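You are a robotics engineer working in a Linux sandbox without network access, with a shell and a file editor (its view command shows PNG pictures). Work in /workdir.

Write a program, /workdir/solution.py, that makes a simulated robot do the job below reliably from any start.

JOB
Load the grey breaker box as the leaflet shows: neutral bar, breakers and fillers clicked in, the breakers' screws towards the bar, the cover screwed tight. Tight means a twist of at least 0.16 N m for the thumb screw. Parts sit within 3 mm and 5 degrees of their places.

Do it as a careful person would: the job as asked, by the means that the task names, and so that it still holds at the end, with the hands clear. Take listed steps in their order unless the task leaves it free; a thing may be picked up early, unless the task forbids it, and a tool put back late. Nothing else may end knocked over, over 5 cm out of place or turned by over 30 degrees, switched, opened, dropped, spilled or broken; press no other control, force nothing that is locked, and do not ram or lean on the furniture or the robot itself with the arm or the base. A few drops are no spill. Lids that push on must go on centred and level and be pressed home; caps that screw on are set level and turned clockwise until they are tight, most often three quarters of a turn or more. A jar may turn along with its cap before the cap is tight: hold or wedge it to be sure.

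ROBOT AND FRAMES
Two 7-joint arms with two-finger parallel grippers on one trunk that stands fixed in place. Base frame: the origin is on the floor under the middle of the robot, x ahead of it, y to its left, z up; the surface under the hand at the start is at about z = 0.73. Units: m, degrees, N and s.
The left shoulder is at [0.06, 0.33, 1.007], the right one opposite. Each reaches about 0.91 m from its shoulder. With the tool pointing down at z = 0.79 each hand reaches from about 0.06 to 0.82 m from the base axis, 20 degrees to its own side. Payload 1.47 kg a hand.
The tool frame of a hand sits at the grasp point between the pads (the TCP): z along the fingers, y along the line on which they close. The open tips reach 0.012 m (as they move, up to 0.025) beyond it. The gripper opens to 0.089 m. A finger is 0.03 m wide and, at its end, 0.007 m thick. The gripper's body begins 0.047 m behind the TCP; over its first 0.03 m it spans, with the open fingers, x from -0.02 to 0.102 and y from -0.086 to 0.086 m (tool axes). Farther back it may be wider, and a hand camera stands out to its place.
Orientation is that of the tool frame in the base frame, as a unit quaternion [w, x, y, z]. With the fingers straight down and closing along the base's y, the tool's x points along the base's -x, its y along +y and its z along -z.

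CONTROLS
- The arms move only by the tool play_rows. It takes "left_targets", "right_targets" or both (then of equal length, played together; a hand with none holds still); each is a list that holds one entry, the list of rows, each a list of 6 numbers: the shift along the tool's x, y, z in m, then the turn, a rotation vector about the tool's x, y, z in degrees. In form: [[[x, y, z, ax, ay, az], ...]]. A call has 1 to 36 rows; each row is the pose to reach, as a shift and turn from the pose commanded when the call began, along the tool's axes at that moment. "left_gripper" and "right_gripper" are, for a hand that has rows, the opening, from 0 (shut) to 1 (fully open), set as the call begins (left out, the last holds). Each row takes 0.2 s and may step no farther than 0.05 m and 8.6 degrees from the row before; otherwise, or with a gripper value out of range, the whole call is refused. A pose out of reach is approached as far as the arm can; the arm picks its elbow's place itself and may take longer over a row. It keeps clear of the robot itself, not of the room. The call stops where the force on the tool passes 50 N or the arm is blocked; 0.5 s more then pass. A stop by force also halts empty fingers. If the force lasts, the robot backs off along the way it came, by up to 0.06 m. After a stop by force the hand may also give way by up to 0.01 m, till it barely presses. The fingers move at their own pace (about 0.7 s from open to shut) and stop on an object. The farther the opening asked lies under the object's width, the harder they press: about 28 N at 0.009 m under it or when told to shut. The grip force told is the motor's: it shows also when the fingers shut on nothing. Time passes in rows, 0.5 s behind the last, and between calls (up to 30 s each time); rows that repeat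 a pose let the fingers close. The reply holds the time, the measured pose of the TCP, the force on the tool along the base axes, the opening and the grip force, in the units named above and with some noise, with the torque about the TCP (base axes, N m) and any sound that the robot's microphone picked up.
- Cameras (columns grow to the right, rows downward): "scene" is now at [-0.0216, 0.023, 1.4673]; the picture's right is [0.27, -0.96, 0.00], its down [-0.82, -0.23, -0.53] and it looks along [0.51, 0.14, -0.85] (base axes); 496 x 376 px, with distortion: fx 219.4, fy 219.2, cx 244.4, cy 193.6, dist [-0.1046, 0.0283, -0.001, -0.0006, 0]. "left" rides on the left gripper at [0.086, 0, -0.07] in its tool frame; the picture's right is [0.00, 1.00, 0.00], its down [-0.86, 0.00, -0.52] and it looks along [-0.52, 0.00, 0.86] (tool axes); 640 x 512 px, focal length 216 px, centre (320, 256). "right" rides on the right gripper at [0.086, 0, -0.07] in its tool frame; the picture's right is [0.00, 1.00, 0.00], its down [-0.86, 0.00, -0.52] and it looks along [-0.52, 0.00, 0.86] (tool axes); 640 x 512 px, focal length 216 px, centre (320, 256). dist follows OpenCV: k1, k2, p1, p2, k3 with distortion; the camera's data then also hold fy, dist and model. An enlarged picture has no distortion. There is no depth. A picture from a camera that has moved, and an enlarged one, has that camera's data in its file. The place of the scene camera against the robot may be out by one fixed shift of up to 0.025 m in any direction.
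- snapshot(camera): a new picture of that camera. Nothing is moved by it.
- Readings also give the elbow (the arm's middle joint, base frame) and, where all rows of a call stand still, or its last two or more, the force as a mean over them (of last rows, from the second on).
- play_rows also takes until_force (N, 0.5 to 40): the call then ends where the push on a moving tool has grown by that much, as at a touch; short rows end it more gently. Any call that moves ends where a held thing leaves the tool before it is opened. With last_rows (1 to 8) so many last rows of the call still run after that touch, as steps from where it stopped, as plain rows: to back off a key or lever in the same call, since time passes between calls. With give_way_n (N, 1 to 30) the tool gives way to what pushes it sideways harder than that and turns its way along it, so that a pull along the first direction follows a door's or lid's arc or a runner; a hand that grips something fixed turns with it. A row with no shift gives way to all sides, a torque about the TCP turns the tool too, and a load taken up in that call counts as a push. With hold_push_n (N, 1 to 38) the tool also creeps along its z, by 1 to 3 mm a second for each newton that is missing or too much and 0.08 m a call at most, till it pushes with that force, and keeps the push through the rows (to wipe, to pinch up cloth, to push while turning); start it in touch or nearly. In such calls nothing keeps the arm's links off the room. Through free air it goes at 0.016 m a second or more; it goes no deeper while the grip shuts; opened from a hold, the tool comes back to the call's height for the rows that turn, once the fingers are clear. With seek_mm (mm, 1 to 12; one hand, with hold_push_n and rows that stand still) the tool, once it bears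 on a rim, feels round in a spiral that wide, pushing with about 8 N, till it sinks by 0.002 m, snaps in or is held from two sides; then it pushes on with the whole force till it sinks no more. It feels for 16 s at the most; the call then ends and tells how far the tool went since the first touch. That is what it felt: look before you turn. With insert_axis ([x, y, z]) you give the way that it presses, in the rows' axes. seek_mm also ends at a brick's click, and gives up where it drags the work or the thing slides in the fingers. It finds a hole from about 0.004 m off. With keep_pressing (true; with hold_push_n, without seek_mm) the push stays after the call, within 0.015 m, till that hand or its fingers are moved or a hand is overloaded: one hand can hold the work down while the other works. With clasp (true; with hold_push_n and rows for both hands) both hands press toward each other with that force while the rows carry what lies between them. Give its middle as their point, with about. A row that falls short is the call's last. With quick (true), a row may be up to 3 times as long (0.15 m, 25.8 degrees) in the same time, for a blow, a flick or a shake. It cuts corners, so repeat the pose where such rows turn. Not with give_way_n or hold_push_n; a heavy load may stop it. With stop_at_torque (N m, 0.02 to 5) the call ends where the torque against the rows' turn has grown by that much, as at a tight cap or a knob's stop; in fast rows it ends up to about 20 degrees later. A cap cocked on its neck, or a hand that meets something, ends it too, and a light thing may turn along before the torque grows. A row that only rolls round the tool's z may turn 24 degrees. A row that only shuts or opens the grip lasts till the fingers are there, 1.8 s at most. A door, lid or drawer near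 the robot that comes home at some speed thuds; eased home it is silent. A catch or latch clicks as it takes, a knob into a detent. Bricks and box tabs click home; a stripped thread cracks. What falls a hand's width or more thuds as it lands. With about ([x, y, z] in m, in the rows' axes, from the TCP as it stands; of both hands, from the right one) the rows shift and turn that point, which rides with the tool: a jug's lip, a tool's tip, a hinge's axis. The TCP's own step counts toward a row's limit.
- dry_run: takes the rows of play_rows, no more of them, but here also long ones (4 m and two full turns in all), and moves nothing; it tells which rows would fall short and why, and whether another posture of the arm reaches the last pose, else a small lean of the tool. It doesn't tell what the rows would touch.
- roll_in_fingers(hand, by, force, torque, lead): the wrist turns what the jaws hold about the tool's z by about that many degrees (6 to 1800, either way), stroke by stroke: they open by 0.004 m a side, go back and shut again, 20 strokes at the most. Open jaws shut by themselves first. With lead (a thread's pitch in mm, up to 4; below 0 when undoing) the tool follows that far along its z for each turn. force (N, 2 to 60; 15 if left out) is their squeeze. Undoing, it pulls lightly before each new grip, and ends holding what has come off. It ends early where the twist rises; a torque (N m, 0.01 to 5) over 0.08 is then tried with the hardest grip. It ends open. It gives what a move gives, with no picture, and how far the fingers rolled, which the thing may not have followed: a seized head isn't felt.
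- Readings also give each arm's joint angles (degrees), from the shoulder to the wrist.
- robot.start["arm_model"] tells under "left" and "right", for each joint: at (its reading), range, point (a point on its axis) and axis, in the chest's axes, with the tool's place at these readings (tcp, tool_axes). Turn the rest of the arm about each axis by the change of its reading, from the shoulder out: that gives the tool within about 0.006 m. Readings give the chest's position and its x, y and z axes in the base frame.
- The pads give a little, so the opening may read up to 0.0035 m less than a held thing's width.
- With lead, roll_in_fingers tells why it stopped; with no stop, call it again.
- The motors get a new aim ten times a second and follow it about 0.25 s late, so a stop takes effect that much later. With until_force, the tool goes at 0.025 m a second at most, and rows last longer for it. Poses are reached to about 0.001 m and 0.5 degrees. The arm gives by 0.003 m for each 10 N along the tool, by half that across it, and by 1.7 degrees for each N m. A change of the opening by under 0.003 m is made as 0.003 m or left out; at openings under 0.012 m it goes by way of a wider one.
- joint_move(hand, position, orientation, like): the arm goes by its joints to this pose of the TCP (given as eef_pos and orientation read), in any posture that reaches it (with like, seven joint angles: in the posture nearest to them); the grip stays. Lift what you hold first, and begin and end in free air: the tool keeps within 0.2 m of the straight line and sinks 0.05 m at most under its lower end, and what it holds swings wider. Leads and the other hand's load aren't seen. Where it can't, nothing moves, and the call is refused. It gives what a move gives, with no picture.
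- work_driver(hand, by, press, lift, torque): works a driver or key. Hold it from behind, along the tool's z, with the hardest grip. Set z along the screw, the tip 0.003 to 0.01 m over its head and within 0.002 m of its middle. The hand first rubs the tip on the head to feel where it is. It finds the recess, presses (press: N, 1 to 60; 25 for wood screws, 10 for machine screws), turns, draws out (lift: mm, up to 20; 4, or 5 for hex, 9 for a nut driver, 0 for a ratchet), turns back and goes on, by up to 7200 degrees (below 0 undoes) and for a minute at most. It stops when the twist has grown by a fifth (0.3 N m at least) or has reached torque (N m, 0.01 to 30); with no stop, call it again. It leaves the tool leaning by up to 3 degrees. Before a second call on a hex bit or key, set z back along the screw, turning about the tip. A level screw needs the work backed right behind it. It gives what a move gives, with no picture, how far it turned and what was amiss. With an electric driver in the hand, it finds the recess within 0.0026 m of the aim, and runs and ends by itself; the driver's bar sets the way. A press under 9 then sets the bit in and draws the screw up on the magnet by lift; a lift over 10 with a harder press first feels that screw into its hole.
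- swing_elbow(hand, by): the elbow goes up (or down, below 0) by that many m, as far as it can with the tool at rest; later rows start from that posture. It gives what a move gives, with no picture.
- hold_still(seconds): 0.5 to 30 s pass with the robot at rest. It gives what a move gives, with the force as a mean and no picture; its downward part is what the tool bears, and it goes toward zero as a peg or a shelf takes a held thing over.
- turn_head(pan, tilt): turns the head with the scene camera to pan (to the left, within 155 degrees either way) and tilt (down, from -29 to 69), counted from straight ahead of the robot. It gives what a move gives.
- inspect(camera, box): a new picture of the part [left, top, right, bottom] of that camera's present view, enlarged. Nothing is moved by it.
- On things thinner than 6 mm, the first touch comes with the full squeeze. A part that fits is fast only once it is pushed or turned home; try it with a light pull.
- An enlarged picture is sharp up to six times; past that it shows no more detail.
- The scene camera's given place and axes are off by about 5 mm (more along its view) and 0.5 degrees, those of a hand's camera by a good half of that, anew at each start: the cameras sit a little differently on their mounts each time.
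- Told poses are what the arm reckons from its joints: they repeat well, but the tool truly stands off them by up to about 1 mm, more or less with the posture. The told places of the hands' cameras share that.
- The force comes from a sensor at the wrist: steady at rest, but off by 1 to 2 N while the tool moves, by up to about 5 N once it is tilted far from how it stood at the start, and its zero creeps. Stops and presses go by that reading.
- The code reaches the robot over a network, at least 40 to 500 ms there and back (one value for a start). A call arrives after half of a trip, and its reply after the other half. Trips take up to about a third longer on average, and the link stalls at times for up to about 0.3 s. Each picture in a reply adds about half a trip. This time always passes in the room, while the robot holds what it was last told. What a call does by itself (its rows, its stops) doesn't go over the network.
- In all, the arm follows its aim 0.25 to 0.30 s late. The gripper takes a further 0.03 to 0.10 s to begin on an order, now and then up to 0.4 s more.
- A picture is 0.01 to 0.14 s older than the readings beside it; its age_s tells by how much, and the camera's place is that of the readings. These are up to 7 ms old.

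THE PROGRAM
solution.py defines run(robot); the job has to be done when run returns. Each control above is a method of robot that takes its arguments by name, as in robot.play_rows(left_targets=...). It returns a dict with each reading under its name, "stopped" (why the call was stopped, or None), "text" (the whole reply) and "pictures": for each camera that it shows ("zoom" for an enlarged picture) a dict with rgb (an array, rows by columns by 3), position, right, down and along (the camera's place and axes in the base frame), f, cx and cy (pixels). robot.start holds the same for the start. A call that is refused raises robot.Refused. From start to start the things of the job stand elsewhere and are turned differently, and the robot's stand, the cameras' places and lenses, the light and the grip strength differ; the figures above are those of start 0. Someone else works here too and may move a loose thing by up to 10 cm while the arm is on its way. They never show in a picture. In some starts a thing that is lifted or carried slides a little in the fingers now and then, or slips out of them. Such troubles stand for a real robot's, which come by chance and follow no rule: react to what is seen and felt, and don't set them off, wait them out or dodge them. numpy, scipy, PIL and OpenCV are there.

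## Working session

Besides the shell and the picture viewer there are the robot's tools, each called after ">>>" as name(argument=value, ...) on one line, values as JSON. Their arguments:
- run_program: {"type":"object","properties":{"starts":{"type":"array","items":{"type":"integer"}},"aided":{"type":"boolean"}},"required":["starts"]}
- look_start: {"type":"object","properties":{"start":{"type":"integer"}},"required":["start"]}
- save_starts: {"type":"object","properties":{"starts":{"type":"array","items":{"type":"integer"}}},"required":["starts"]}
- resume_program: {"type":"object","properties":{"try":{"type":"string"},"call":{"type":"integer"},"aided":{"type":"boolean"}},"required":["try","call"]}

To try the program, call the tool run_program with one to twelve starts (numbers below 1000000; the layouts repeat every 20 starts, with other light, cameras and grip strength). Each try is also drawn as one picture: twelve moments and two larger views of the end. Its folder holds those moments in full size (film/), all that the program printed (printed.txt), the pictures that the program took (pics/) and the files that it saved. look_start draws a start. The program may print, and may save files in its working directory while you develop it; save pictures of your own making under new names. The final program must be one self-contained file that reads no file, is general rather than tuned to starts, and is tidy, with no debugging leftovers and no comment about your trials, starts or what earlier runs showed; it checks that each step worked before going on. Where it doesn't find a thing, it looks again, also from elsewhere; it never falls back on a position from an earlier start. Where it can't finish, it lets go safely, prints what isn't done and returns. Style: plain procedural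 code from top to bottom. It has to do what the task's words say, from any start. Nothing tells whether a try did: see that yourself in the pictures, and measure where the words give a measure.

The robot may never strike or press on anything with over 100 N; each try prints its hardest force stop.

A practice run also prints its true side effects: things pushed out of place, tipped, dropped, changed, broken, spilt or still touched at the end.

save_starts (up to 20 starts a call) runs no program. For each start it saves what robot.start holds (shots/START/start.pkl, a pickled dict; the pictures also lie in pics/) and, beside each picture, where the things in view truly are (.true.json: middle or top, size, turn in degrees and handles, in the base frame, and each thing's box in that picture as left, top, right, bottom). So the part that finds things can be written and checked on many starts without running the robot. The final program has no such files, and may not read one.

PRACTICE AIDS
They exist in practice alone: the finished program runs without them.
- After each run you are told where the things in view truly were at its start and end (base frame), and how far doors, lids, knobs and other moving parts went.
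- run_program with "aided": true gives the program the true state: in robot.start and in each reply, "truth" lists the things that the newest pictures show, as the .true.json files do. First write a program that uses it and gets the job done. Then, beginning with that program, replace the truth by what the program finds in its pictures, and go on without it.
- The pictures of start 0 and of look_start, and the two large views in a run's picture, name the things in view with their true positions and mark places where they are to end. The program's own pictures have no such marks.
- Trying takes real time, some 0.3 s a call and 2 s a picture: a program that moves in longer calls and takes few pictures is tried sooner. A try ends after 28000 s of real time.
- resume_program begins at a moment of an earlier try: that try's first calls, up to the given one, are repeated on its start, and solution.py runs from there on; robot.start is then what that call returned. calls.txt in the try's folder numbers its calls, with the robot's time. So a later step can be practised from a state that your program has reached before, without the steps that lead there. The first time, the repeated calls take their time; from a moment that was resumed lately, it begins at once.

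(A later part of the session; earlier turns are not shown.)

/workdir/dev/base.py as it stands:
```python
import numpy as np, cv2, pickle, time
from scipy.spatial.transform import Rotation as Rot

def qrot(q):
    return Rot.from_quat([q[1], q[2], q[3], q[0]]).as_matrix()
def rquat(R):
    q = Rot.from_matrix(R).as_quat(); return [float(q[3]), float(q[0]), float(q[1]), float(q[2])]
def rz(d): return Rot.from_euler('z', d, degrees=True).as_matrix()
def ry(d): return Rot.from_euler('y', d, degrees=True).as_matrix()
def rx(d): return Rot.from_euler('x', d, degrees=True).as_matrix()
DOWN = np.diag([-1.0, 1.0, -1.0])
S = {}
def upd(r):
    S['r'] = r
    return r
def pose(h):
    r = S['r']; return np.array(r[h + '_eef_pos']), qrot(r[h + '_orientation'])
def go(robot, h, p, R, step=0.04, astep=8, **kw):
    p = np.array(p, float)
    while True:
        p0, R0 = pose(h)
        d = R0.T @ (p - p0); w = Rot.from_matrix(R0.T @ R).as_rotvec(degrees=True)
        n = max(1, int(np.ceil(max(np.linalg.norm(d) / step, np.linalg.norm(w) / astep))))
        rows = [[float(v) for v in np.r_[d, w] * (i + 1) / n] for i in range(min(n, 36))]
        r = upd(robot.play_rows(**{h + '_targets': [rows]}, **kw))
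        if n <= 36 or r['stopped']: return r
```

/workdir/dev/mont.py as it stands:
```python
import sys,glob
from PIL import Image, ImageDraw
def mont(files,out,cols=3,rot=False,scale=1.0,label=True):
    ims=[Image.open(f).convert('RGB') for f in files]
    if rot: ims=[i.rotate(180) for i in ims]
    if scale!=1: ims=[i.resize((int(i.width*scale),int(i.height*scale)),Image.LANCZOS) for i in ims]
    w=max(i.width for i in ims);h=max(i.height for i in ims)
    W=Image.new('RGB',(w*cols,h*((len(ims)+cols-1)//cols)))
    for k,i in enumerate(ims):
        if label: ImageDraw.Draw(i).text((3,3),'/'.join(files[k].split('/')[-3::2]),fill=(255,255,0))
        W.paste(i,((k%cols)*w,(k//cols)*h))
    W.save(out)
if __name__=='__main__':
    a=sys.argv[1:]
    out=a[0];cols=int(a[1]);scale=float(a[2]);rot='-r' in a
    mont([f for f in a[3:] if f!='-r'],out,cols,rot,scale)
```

View /workdir/pics/m.png

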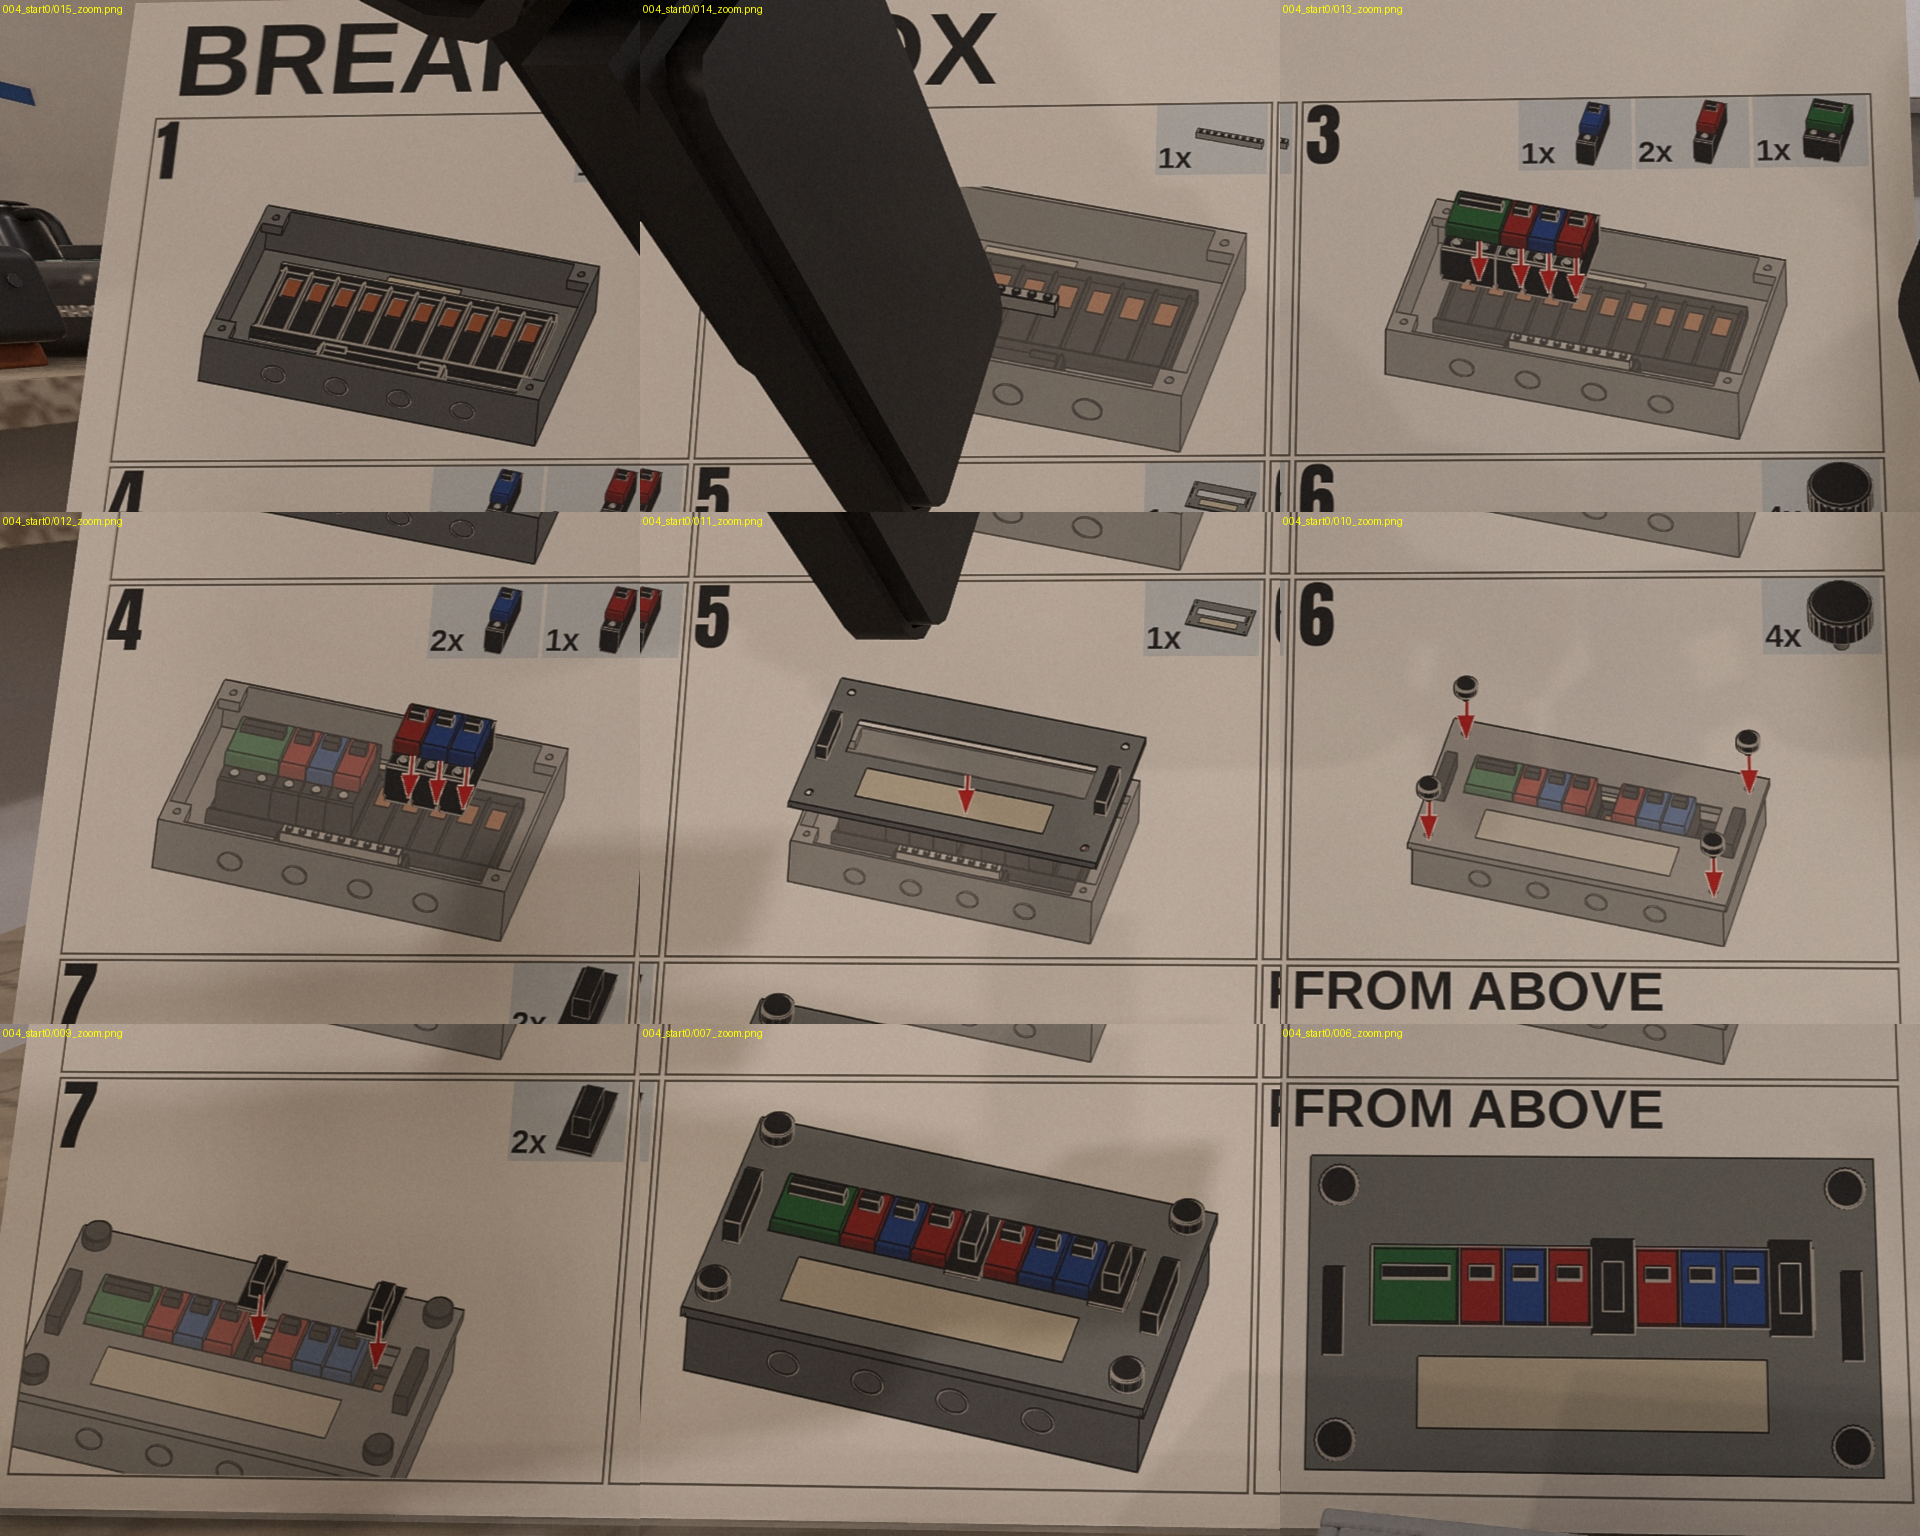

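```bash
cd /workdir; python3 -c "
from PIL import Image
W=Image.new('RGB',(480*4,300*5))
for i in range(20):
    im=Image.open(f'shots/{i}/pics/000_left.png').crop((140,250,460,450)).resize((480,300),Image.LANCZOS).rotate(180)
    W.paste(im,((i%4)*480,(i//4)*300))
W.save('pics/m.png')
"
```

```text
(no output)
```

View /workdir/pics/m.png

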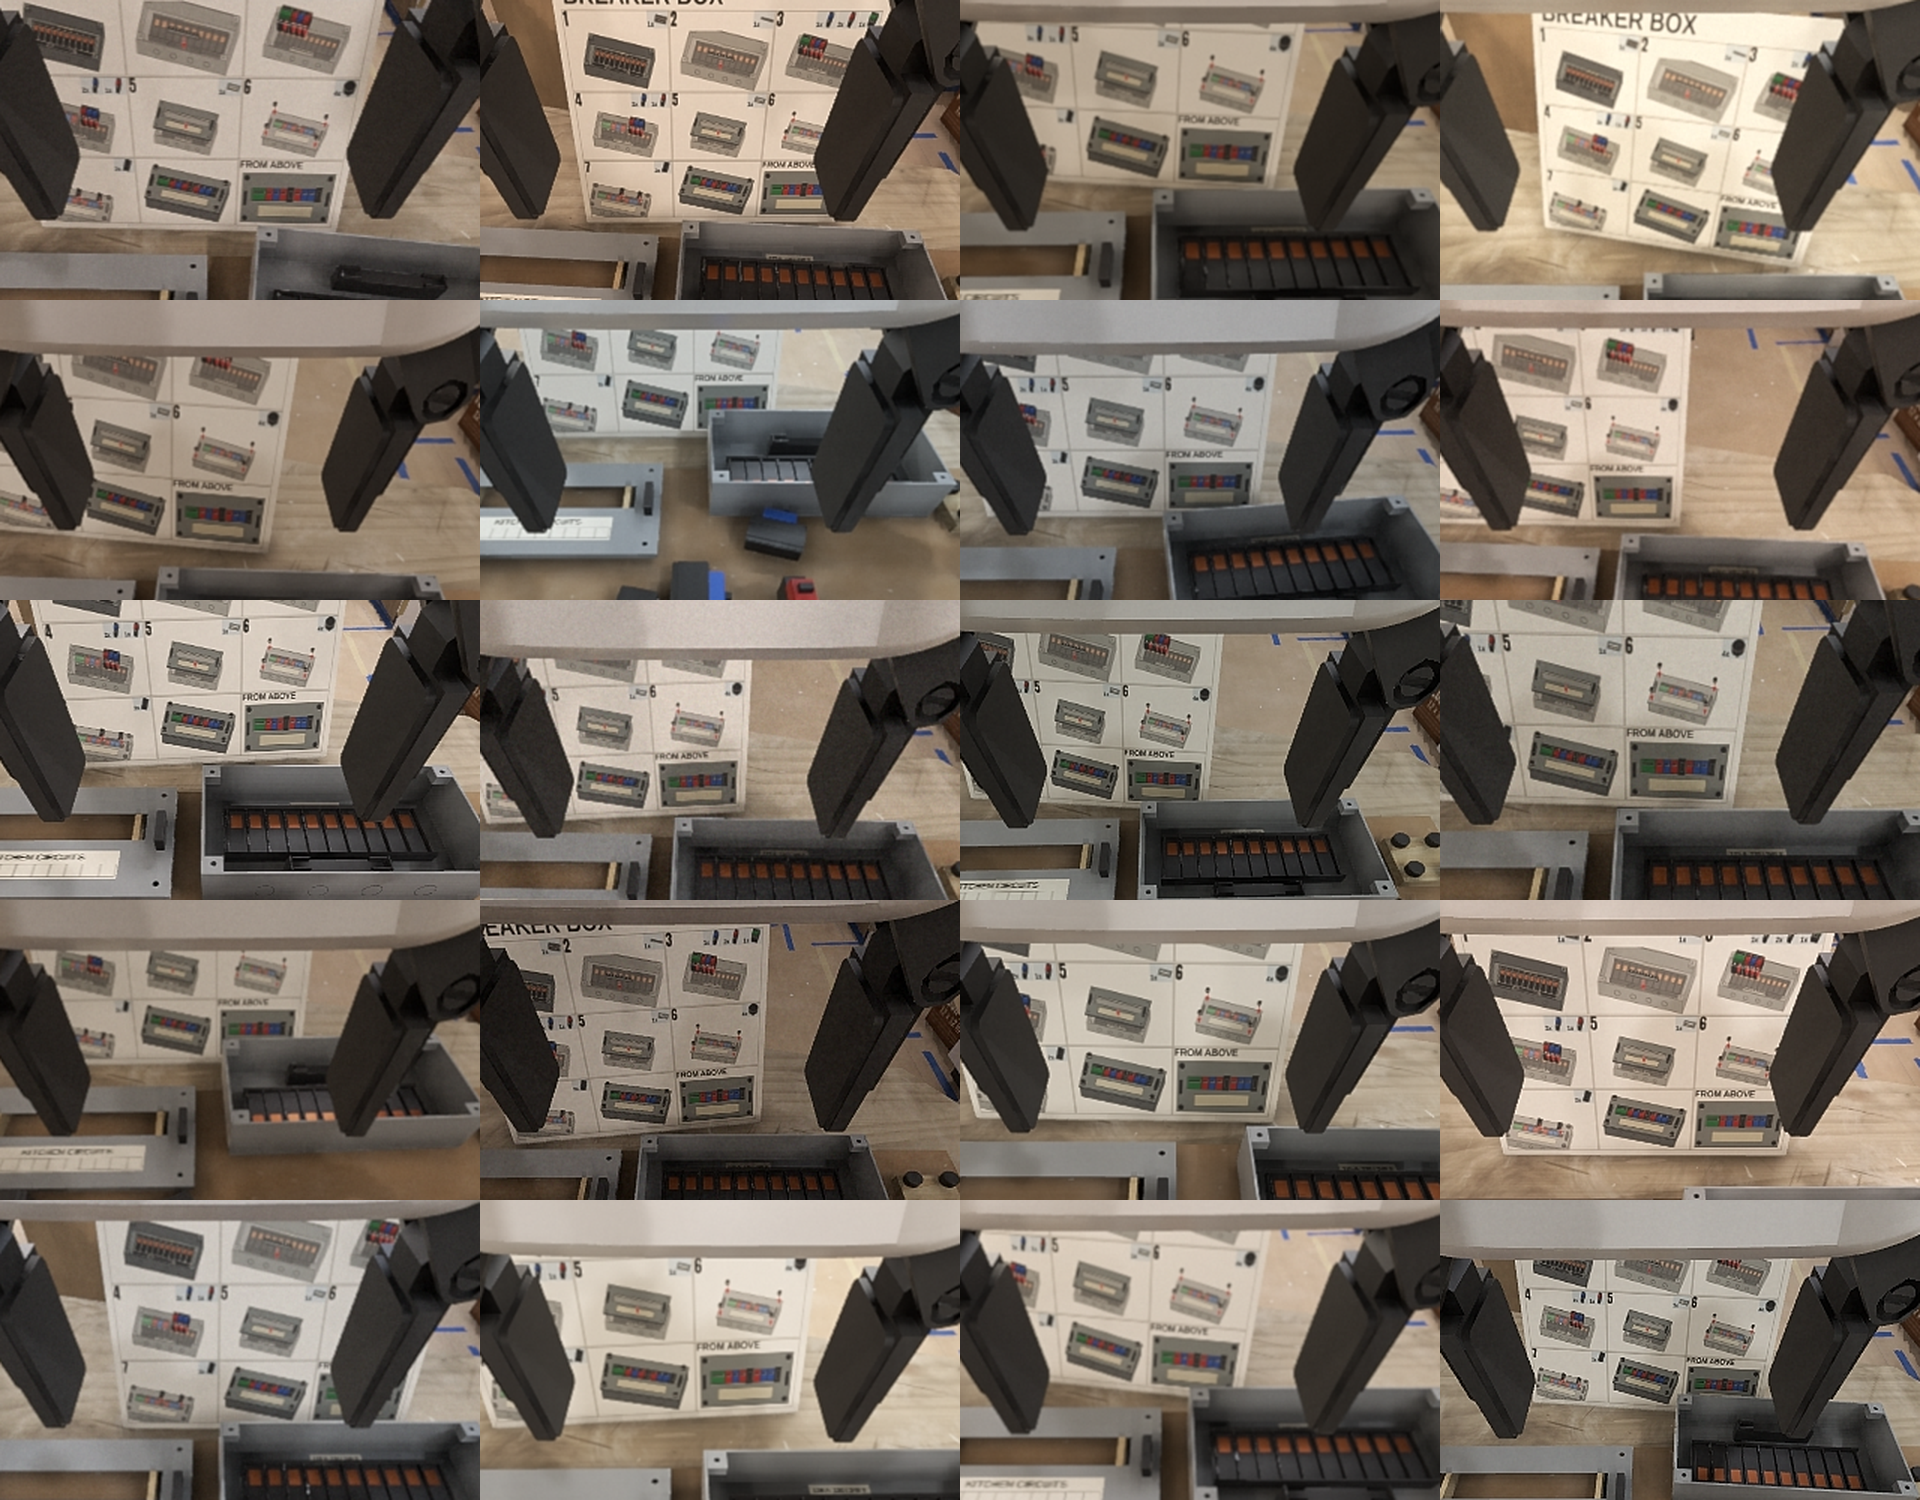

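```bash
cd /workdir; python3 -c "
import sys; sys.path.insert(0,'dev')
from base import *
np.set_printoptions(precision=4,suppress=True,linewidth=200)
for i in range(20):
    s=pickle.load(open(f'shots/{i}/start.pkl','rb'))
    o=[]
    for h in ['left','right']:
        p=s['pictures'][h]; R=qrot(s[h+'_orientation']); t=np.array(s[h+'_eef_pos'])
        print(i,h,R.T@(p['position']-t),R.T@p['along'],R.T@p['right'],p['f'],p['cx'],p['cy'],p['rgb'].shape,p.get('dist'))
    p=s['pictures']['scene']; print('    scene',p['position'],p['f'],p['rgb'].shape,p.get('dist'))
"
```

```text
0 left [ 0.0866  0.0007 -0.069 ] [-0.5175  0.0001  0.8557] [-0.0016  1.     -0.0011] 216.1 320.0 256.0 (512, 640, 3) None
0 right [ 0.0867  0.     -0.0705] [-0.5176  0.      0.8557] [-0.0006  1.     -0.0005] 216.1 320.0 256.0 (512, 640, 3) None
    scene [-0.0216  0.023   1.4673] 219.4 (376, 496, 3) [-0.1046  0.0283 -0.001  -0.0006  0.    ]
1 left [ 0.086   0.0007 -0.0689] [-0.5163 -0.002   0.8565] [-0.0012  1.      0.0016] 216.1 320.0 256.0 (512, 640, 3) None
1 right [ 0.0867  0.0001 -0.0703] [-0.5175 -0.0022  0.8557] [-0.0009  1.      0.002 ] 216.1 320.0 256.0 (512, 640, 3) None
    scene [-0.0189  0.0219  1.4696] 281.9 (376, 496, 3) [-0.1046  0.0283 -0.001  -0.0006  0.    ]
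2 left [ 0.0855  0.0004 -0.0691] [-0.5175  0.0001  0.8557] [0.0008 1.     0.0004] 216.1 320.0 256.0 (512, 640, 3) None
2 right [ 0.0862  0.0003 -0.0704] [-0.5164 -0.0002  0.8564] [0.0006 1.     0.0005] 216.1 320.0 256.0 (512, 640, 3) None
    scene [-0.0175  0.0168  1.4698] 225.4 (376, 496, 3) [-0.1046  0.0283 -0.001  -0.0006  0.    ]
3 left [ 0.0869  0.0002 -0.0688] [-0.5155  0.0014  0.8569] [ 0.0017  1.     -0.0006] 216.1 320.0 256.0 (512, 640, 3) None
3 right [ 0.0865  0.0001 -0.0705] [-0.5164  0.0007  0.8564] [ 0.0003  1.     -0.0006] 216.1 320.0 256.0 (512, 640, 3) None
    scene [-0.0267  0.0206  1.4624] 275.3 (376, 496, 3) [-0.1046  0.0283 -0.001  -0.0006  0.    ]
4 left [ 0.0859 -0.0004 -0.0692] [-0.5172  0.0006  0.8558] [ 0.0006  1.     -0.0003] 216.1 320.0 256.0 (512, 640, 3) None
4 right [ 0.0859 -0.0001 -0.0707] [-0.5168 -0.0002  0.8561] [0.     1.     0.0002] 216.1 320.0 256.0 (512, 640, 3) None
    scene [-0.0191  0.0072  1.467 ] 230.8 (376, 496, 3) [-0.1046  0.0283 -0.001  -0.0006  0.    ]
5 left [ 0.0856  0.0005 -0.0688] [-0.5163 -0.0012  0.8564] [-0.0013  1.      0.0006] 216.1 320.0 256.0 (512, 640, 3) None
5 right [ 0.0865  0.0003 -0.0705] [-0.5159 -0.0022  0.8567] [-0.0008  1.      0.0021] 216.1 320.0 256.0 (512, 640, 3) None
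    scene [-0.0086  0.0146  1.4793] 232.8 (376, 496, 3) [-0.1046  0.0283 -0.001  -0.0006  0.    ]
6 left [ 0.0857  0.     -0.0691] [-0.5163 -0.0006  0.8564] [0.0005 1.     0.0009] 216.1 320.0 256.0 (512, 640, 3) None
6 right [ 0.086   0.0004 -0.0702] [-0.5165 -0.0006  0.8563] [0.0009 1.     0.0013] 216.1 320.0 256.0 (512, 640, 3) None
    scene [-0.0166  0.0098  1.4696] 234.1 (376, 496, 3) [-0.1046  0.0283 -0.001  -0.0006  0.    ]
7 left [ 0.0857  0.0007 -0.069 ] [-0.5166 -0.0007  0.8562] [-0.0005  1.      0.0005] 216.1 320.0 256.0 (512, 640, 3) None
7 right [ 0.0862  0.0005 -0.0704] [-0.517  -0.0004  0.856 ] [0.0007 1.     0.0008] 216.1 320.0 256.0 (512, 640, 3) None
    scene [-0.0175  0.0189  1.4702] 257.1 (376, 496, 3) [-0.1046  0.0283 -0.001  -0.0006  0.    ]
8 left [ 0.0856 -0.0001 -0.0692] [-0.5171 -0.0011  0.8559] [-0.0018  1.      0.0002] 216.1 320.0 256.0 (512, 640, 3) None
8 right [ 0.086   0.0003 -0.0706] [-0.517  0.     0.856] [-0.001   1.     -0.0006] 216.1 320.0 256.0 (512, 640, 3) None
    scene [-0.014   0.0162  1.4734] 272.6 (376, 496, 3) [-0.1046  0.0283 -0.001  -0.0006  0.    ]
9 left [ 0.0869  0.0005 -0.069 ] [-0.518   0.0008  0.8554] [ 0.001   1.     -0.0004] 216.1 320.0 256.0 (512, 640, 3) None
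9 right [ 0.0866 -0.0002 -0.0704] [-0.5173  0.0011  0.8558] [0.0022 1.     0.0001] 216.1 320.0 256.0 (512, 640, 3) None
    scene [-0.0208  0.0217  1.4677] 288.7 (376, 496, 3) [-0.1046  0.0283 -0.001  -0.0006  0.    ]
10 left [ 0.0866 -0.0004 -0.0691] [-0.5172 -0.0009  0.8558] [-0.0012  1.      0.0004] 216.1 320.0 256.0 (512, 640, 3) None
10 right [ 0.0861  0.0001 -0.0703] [-0.5171 -0.0005  0.8559] [-0.0007  1.      0.0002] 216.1 320.0 256.0 (512, 640, 3) None
    scene [-0.0209  0.0237  1.4681] 241.6 (376, 496, 3) [-0.1046  0.0283 -0.001  -0.0006  0.    ]
11 left [ 0.0867 -0.0004 -0.0693] [-0.5178  0.      0.8554] [-0.0016  1.     -0.001 ] 216.1 320.0 256.0 (512, 640, 3) None
11 right [ 0.0861 -0.0004 -0.0702] [-0.5186  0.0008  0.855 ] [-0.0009  1.     -0.0015] 216.1 320.0 256.0 (512, 640, 3) None
    scene [-0.0195  0.0132  1.4672] 227.9 (376, 496, 3) [-0.1046  0.0283 -0.001  -0.0006  0.    ]
12 left [ 0.0857 -0.0001 -0.0688] [-0.5166 -0.0007  0.8563] [-0.0013  1.      0.    ] 216.1 320.0 256.0 (512, 640, 3) None
12 right [ 0.086   0.0002 -0.0705] [-0.5156 -0.0002  0.8569] [0.0002 1.     0.0005] 216.1 320.0 256.0 (512, 640, 3) None
    scene [-0.0085  0.0106  1.4786] 228.1 (376, 496, 3) [-0.1046  0.0283 -0.001  -0.0006  0.    ]
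13 left [ 0.0867 -0.0005 -0.0691] [-0.5156  0.0019  0.8569] [ 0.0003  1.     -0.002 ] 216.1 320.0 256.0 (512, 640, 3) None
13 right [ 0.0862 -0.0001 -0.0704] [-0.5159  0.0008  0.8566] [ 0.0003  1.     -0.0008] 216.1 320.0 256.0 (512, 640, 3) None
    scene [-0.0181  0.0082  1.468 ] 257.5 (376, 496, 3) [-0.1046  0.0283 -0.001  -0.0006  0.    ]
14 left [ 0.0867 -0.0005 -0.0692] [-0.5168  0.      0.856 ] [0.0011 1.     0.0006] 216.1 320.0 256.0 (512, 640, 3) None
14 right [ 0.0864 -0.0004 -0.0703] [-0.5173 -0.0006  0.8557] [0.0006 1.     0.0011] 216.1 320.0 256.0 (512, 640, 3) None
    scene [-0.0257  0.0308  1.4661] 289.7 (376, 496, 3) [-0.1046  0.0283 -0.001  -0.0006  0.    ]
15 left [ 0.0866 -0.0002 -0.0692] [-0.5177  0.0003  0.8556] [-0.001  1.    -0.001] 216.1 320.0 256.0 (512, 640, 3) None
15 right [ 0.0862 -0.0001 -0.0703] [-0.5174  0.0003  0.8557] [-0.0008  1.     -0.0008] 216.1 320.0 256.0 (512, 640, 3) None
    scene [-0.0244  0.0176  1.4636] 237.2 (376, 496, 3) [-0.1046  0.0283 -0.001  -0.0006  0.    ]
16 left [ 0.0859 -0.0003 -0.0692] [-0.5162 -0.0015  0.8564] [-0.0001  1.      0.0017] 216.1 320.0 256.0 (512, 640, 3) None
16 right [ 0.0859  0.     -0.0705] [-0.5177 -0.0001  0.8556] [0.0007 1.     0.0006] 216.1 320.0 256.0 (512, 640, 3) None
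    scene [-0.0131 -0.0027  1.4727] 262.0 (376, 496, 3) [-0.1046  0.0283 -0.001  -0.0006  0.    ]
17 left [ 0.0871  0.0007 -0.0688] [-0.5171 -0.0007  0.856 ] [-0.0013  1.      0.    ] 216.1 320.0 256.0 (512, 640, 3) None
17 right [ 0.0866  0.     -0.0704] [-0.5172 -0.0005  0.8559] [-0.0003  1.      0.0002] 216.1 320.0 256.0 (512, 640, 3) None
    scene [-0.0223  0.0121  1.4645] 215.1 (376, 496, 3) [-0.1046  0.0283 -0.001  -0.0006  0.    ]
18 left [ 0.0866  0.0003 -0.0691] [-0.5173 -0.0011  0.8558] [0.0001 1.     0.0013] 216.1 320.0 256.0 (512, 640, 3) None
18 right [ 0.0863  0.0001 -0.0701] [-0.5164 -0.0019  0.8564] [-0.001   1.      0.0016] 216.1 320.0 256.0 (512, 640, 3) None
    scene [-0.0139  0.013   1.4728] 269.4 (376, 496, 3) [-0.1046  0.0283 -0.001  -0.0006  0.    ]
19 left [ 0.0871 -0.0002 -0.0689] [-0.5169  0.0006  0.8561] [ 0.0001  1.     -0.0005] 216.1 320.0 256.0 (512, 640, 3) None
19 right [ 0.0862 -0.0004 -0.0702] [-0.5174  0.0005  0.8558] [ 0.0005  1.     -0.0003] 216.1 320.0 256.0 (512, 640, 3) None
    scene [-0.0152  0.0024  1.4704] 252.6 (376, 496, 3) [-0.1046  0.0283 -0.001  -0.0006  0.    ]
```

```bash
cd /workdir; cat dev/base.py > solution.py; cat >> solution.py <<'EOF'
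def proj(pic, P):
    d = np.array(P) - pic['position']
    z = d @ pic['along']
    return pic['cx'] + pic['f'] * (d @ pic['right']) / z, pic['cy'] + pic['f'] * (d @ pic['down']) / z
def zoom(robot, h, P, half):
    pic = robot.snapshot(camera=h)['pictures'][h]
    u, v = proj(pic, P)
    z = (np.array(P) - pic['position']) @ pic['along']
    w = max(54, half * pic['f'] / z)
    l = int(np.clip(u - w, 0, 640 - 2 * w)); t = int(np.clip(v - .8 * w, 0, 512 - 1.6 * w))
    return robot.inspect(camera=h, box=[l, t, int(l + 2 * w), int(t + 1.6 * w)])
def run(robot):
    upd(robot.start)
    T = robot.start['truth']
    print(T)
    # housing
    go(robot, 'right', [0.50, -0.40, 1.0], DOWN)
    go(robot, 'left', [0.57, -0.026, 0.93], ry(15) @ DOWN)
    zoom(robot, 'left', [0.5, -0.026, 0.77], 0.17)
    zoom(robot, 'left', [0.55, 0.02, 0.77], 0.04)
    zoom(robot, 'left', [0.55, -0.08, 0.77], 0.04)
    zoom(robot, 'left', [0.48, 0.07, 0.76], 0.05)
    go(robot, 'left', [0.50, -0.026, 0.90], DOWN)
    zoom(robot, 'left', [0.5, -0.026, 0.77], 0.17)
    zoom(robot, 'left', [0.55, 0.02, 0.77], 0.04)
    zoom(robot, 'left', [0.55, -0.08, 0.77], 0.04)
    zoom(robot, 'left', [0.48, 0.07, 0.76], 0.05)
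    go(robot, 'left', [0.56, 0.346, 0.93], ry(15) @ DOWN)
    zoom(robot, 'left', [0.506, 0.346, 0.77], 0.18)
    go(robot, 'left', [0.44, 0.346, 0.88], DOWN)
    zoom(robot, 'left', [0.506, 0.346, 0.77], 0.18)
    go(robot, 'left', [0.36, 0.38, 0.88], DOWN)
    zoom(robot, 'left', [0.315, 0.365, 0.747], 0.07)
    zoom(robot, 'left', [0.314, 0.451, 0.767], 0.07)
    go(robot, 'left', [0.36, 0.18, 0.88], DOWN)
    zoom(robot, 'left', [0.327, 0.145, 0.778], 0.07)
    zoom(robot, 'left', [0.362, 0.219, 0.754], 0.07)
    go(robot, 'left', [0.40, 0.3, 1.0], DOWN)
    go(robot, 'right', [0.33, -0.18, 0.86], DOWN)
    zoom(robot, 'right', [0.285, -0.124, 0.754], 0.06)
    zoom(robot, 'right', [0.32, -0.175, 0.755], 0.04)
    zoom(robot, 'right', [0.293, -0.279, 0.755], 0.04)
    go(robot, 'right', [0.47, -0.27, 0.85], DOWN)
    zoom(robot, 'right', [0.497, -0.27, 0.76], 0.06)
EOF
```

```text
(no output)
```

>>> run_program(starts=[0], aided=true)

```text
start 0: the program ran to its end; ended at 31 s after 46 calls; force stops 0; side effects: none; picture: runs/005_start0/film.png
truly, at the start (base frame, m): breaker housing middle [0.5, -0.026, 0.773], turned 82.0 degrees; breaker cover middle [0.506, 0.346, 0.77], turned -91.0 degrees; neutral bar middle [0.315, 0.365, 0.747], turned -30.0 degrees; double breaker middle [0.314, 0.451, 0.767], turned -6.0 degrees; twenty amp breaker middle [0.324, 0.025, 0.778], turned -91.0 degrees; fifteen amp breaker middle [0.327, 0.145, 0.778], turned -91.0 degrees; twenty amp breaker middle [0.285, -0.124, 0.754], turned 114.0 degrees; twenty amp breaker middle [0.362, 0.219, 0.754], turned -174.0 degrees; fifteen amp breaker middle [0.257, 0.071, 0.754], turned -177.0 degrees; fifteen amp breaker middle [0.325, 0.085,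 0.778], turned -91.0 degrees; filler plate middle [0.32, -0.175, 0.755], turned -91.0 degrees; filler plate middle [0.293, -0.279, 0.755], turned 170.0 degrees; thumb screw middle [0.472, -0.243, 0.761], turned -91.0 degrees; thumb screw middle [0.524, -0.244, 0.761], turned -91.0 degrees; thumb screw middle [0.471, -0.295, 0.761], turned -91.0 degrees; thumb screw middle [0.523, -0.296, 0.761], turned -91.0 degrees
truly, at the end (base frame, m): breaker housing middle [0.5, -0.026, 0.773], turned 82.0 degrees; breaker cover middle [0.506, 0.346, 0.77], turned -91.0 degrees; neutral bar middle [0.315, 0.365, 0.747], turned -30.0 degrees; double breaker middle [0.314, 0.451, 0.767], turned -6.0 degrees; twenty amp breaker middle [0.324, 0.025, 0.778], turned -91.0 degrees; fifteen amp breaker middle [0.327, 0.145, 0.778], turned -91.0 degrees; twenty amp breaker middle [0.285, -0.124, 0.754], turned 114.0 degrees; twenty amp breaker middle [0.362, 0.219, 0.754], turned -174.0 degrees; fifteen amp breaker middle [0.257, 0.071, 0.754], turned -177.0 degrees; fifteen amp breaker middle [0.325, 0.085, 0.778], turned -91.0 degrees; filler plate middle [0.32, -0.175, 0.755], turned -91.0 degrees; filler plate middle [0.293, -0.279, 0.755], turned 170.0 degrees; thumb screw middle [0.472, -0.243, 0.761], turned -91.0 degrees; thumb screw middle [0.524, -0.244, 0.761], turned -91.0 degrees; thumb screw middle [0.471, -0.295, 0.761], turned -91.0 degrees; thumb screw middle [0.523, -0.296, 0.761], turned -91.0 degrees
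[{'name': 'breaker housing', 'centre': [0.5, -0.026, 0.773], 'size': [0.32, 0.17, 0.062], 'yaw': 82.0, 'tilt': 0, 'foot_top_z': [0.742, 0.804]}, {'name': 'breaker cover', 'centre': [0.506, 0.346, 0.77], 'size': [0.328, 0.178, 0.029], 'yaw': -91.0, 'tilt': 0, 'foot_top_z': [0.756, 0.785]}, {'name': 'neutral bar', 'centre': [0.315, 0.365, 0.747], 'size': [0.11, 0.01, 0.016], 'yaw': -30.0, 'tilt': 90, 'foot_top_z': [0.742, 0.752]}, {'name': 'double breaker', 'centre': [0.314, 0.451, 0.767], 'size': [0.05, 0.075, 0.073], 'yaw': -6.0, 'tilt': 90, 'foot_top_z': [0.742, 0.792]}, {'name': 'twenty amp breaker', 'centre': [0.324, 0.025, 0.778], 'size': [0.025, 0.075, 0.073], 'yaw': -91.0, 'tilt': 0, 'foot_top_z': [0.742, 0.815]}, {'name': 'fifteen amp breaker', 'centre': [0.327, 0.145, 0.778], 'size': [0.025, 0.075, 0.073], 'yaw': -91.0, 'tilt': 0, 'foot_top_z': [0.742, 0.815]}, {'name': 'twenty amp breaker', 'centre': [0.285, -0.124, 0.754], 'size': [0.025, 0.075, 0.073], 'yaw': 114.0, 'tilt': 90, 'foot_top_z': [0.742, 0.767]}, {'name': 'twenty amp breaker', 'centre': [0.362, 0.219, 0.754], 'size': [0.025, 0.075, 0.073], 'yaw': -174.0, 'tilt': 90, 'foot_top_z': [0.742, 0.767]}, {'name': 'fifteen amp breaker', 'centre': [0.257, 0.071, 0.754], 'size': [0.025, 0.075, 0.073], 'yaw': -177.0, 'tilt': 90, 'foot_top_z': [0.742, 0.767]}, {'name': 'fifteen amp breaker', 'centre': [0.325, 0.085, 0.778], 'size': [0.025, 0.075, 0.073], 'yaw': -91.0, 'tilt': 0, 'foot_top_z': [0.742, 0.815]}, {'name': 'filler plate', 'centre': [0.32, -0.175, 0.755], 'size': [0.025, 0.054, 0.027], 'yaw': -91.0, 'tilt': 0, 'foot_top_z': [0.742, 0.769]}, {'name': 'filler plate', 'centre': [0.293, -0.279, 0.755], 'size': [0.025, 0.054, 0.027], 'yaw': 170.0, 'tilt': 0, 'foot_top_z': [0.742, 0.769]}, {'name': 'thumb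 screw', 'centre': [0.472, -0.243, 0.761], 'size': [0.023, 0.023, 0.025], 'yaw': -91.0, 'tilt': 0, 'foot_top_z': [0.749, 0.774]}, {'name': 'thumb screw', 'centre': [0.524, -0.244, 0.761], 'size': [0.023, 0.023, 0.025], 'yaw': -91.0, 'tilt': 0, 'foot_top_z': [0.749, 0.774]}, {'name': 'thumb screw', 'centre': [0.471, -0.295, 0.761], 'size': [0.023, 0.023, 0.025], 'yaw': -91.0, 'tilt': 0, 'foot_top_z': [0.749, 0.774]}, {'name': 'thumb screw', 'centre': [0.523, -0.296, 0.761], 'size': [0.023, 0.023, 0.025], 'yaw': -91.0, 'tilt': 0, 'foot_top_z': [0.749, 0.774]}]
```

```bash
cd /workdir; F=($(ls runs/005_start0/pics/*zoom.png)); python3 dev/mont.py pics/m.png 3 1 -r ${F[@]:0:9};  python3 dev/mont.py pics/m2.png 3 1 -r ${F[@]:9:9}
```

```text
(no output)
```

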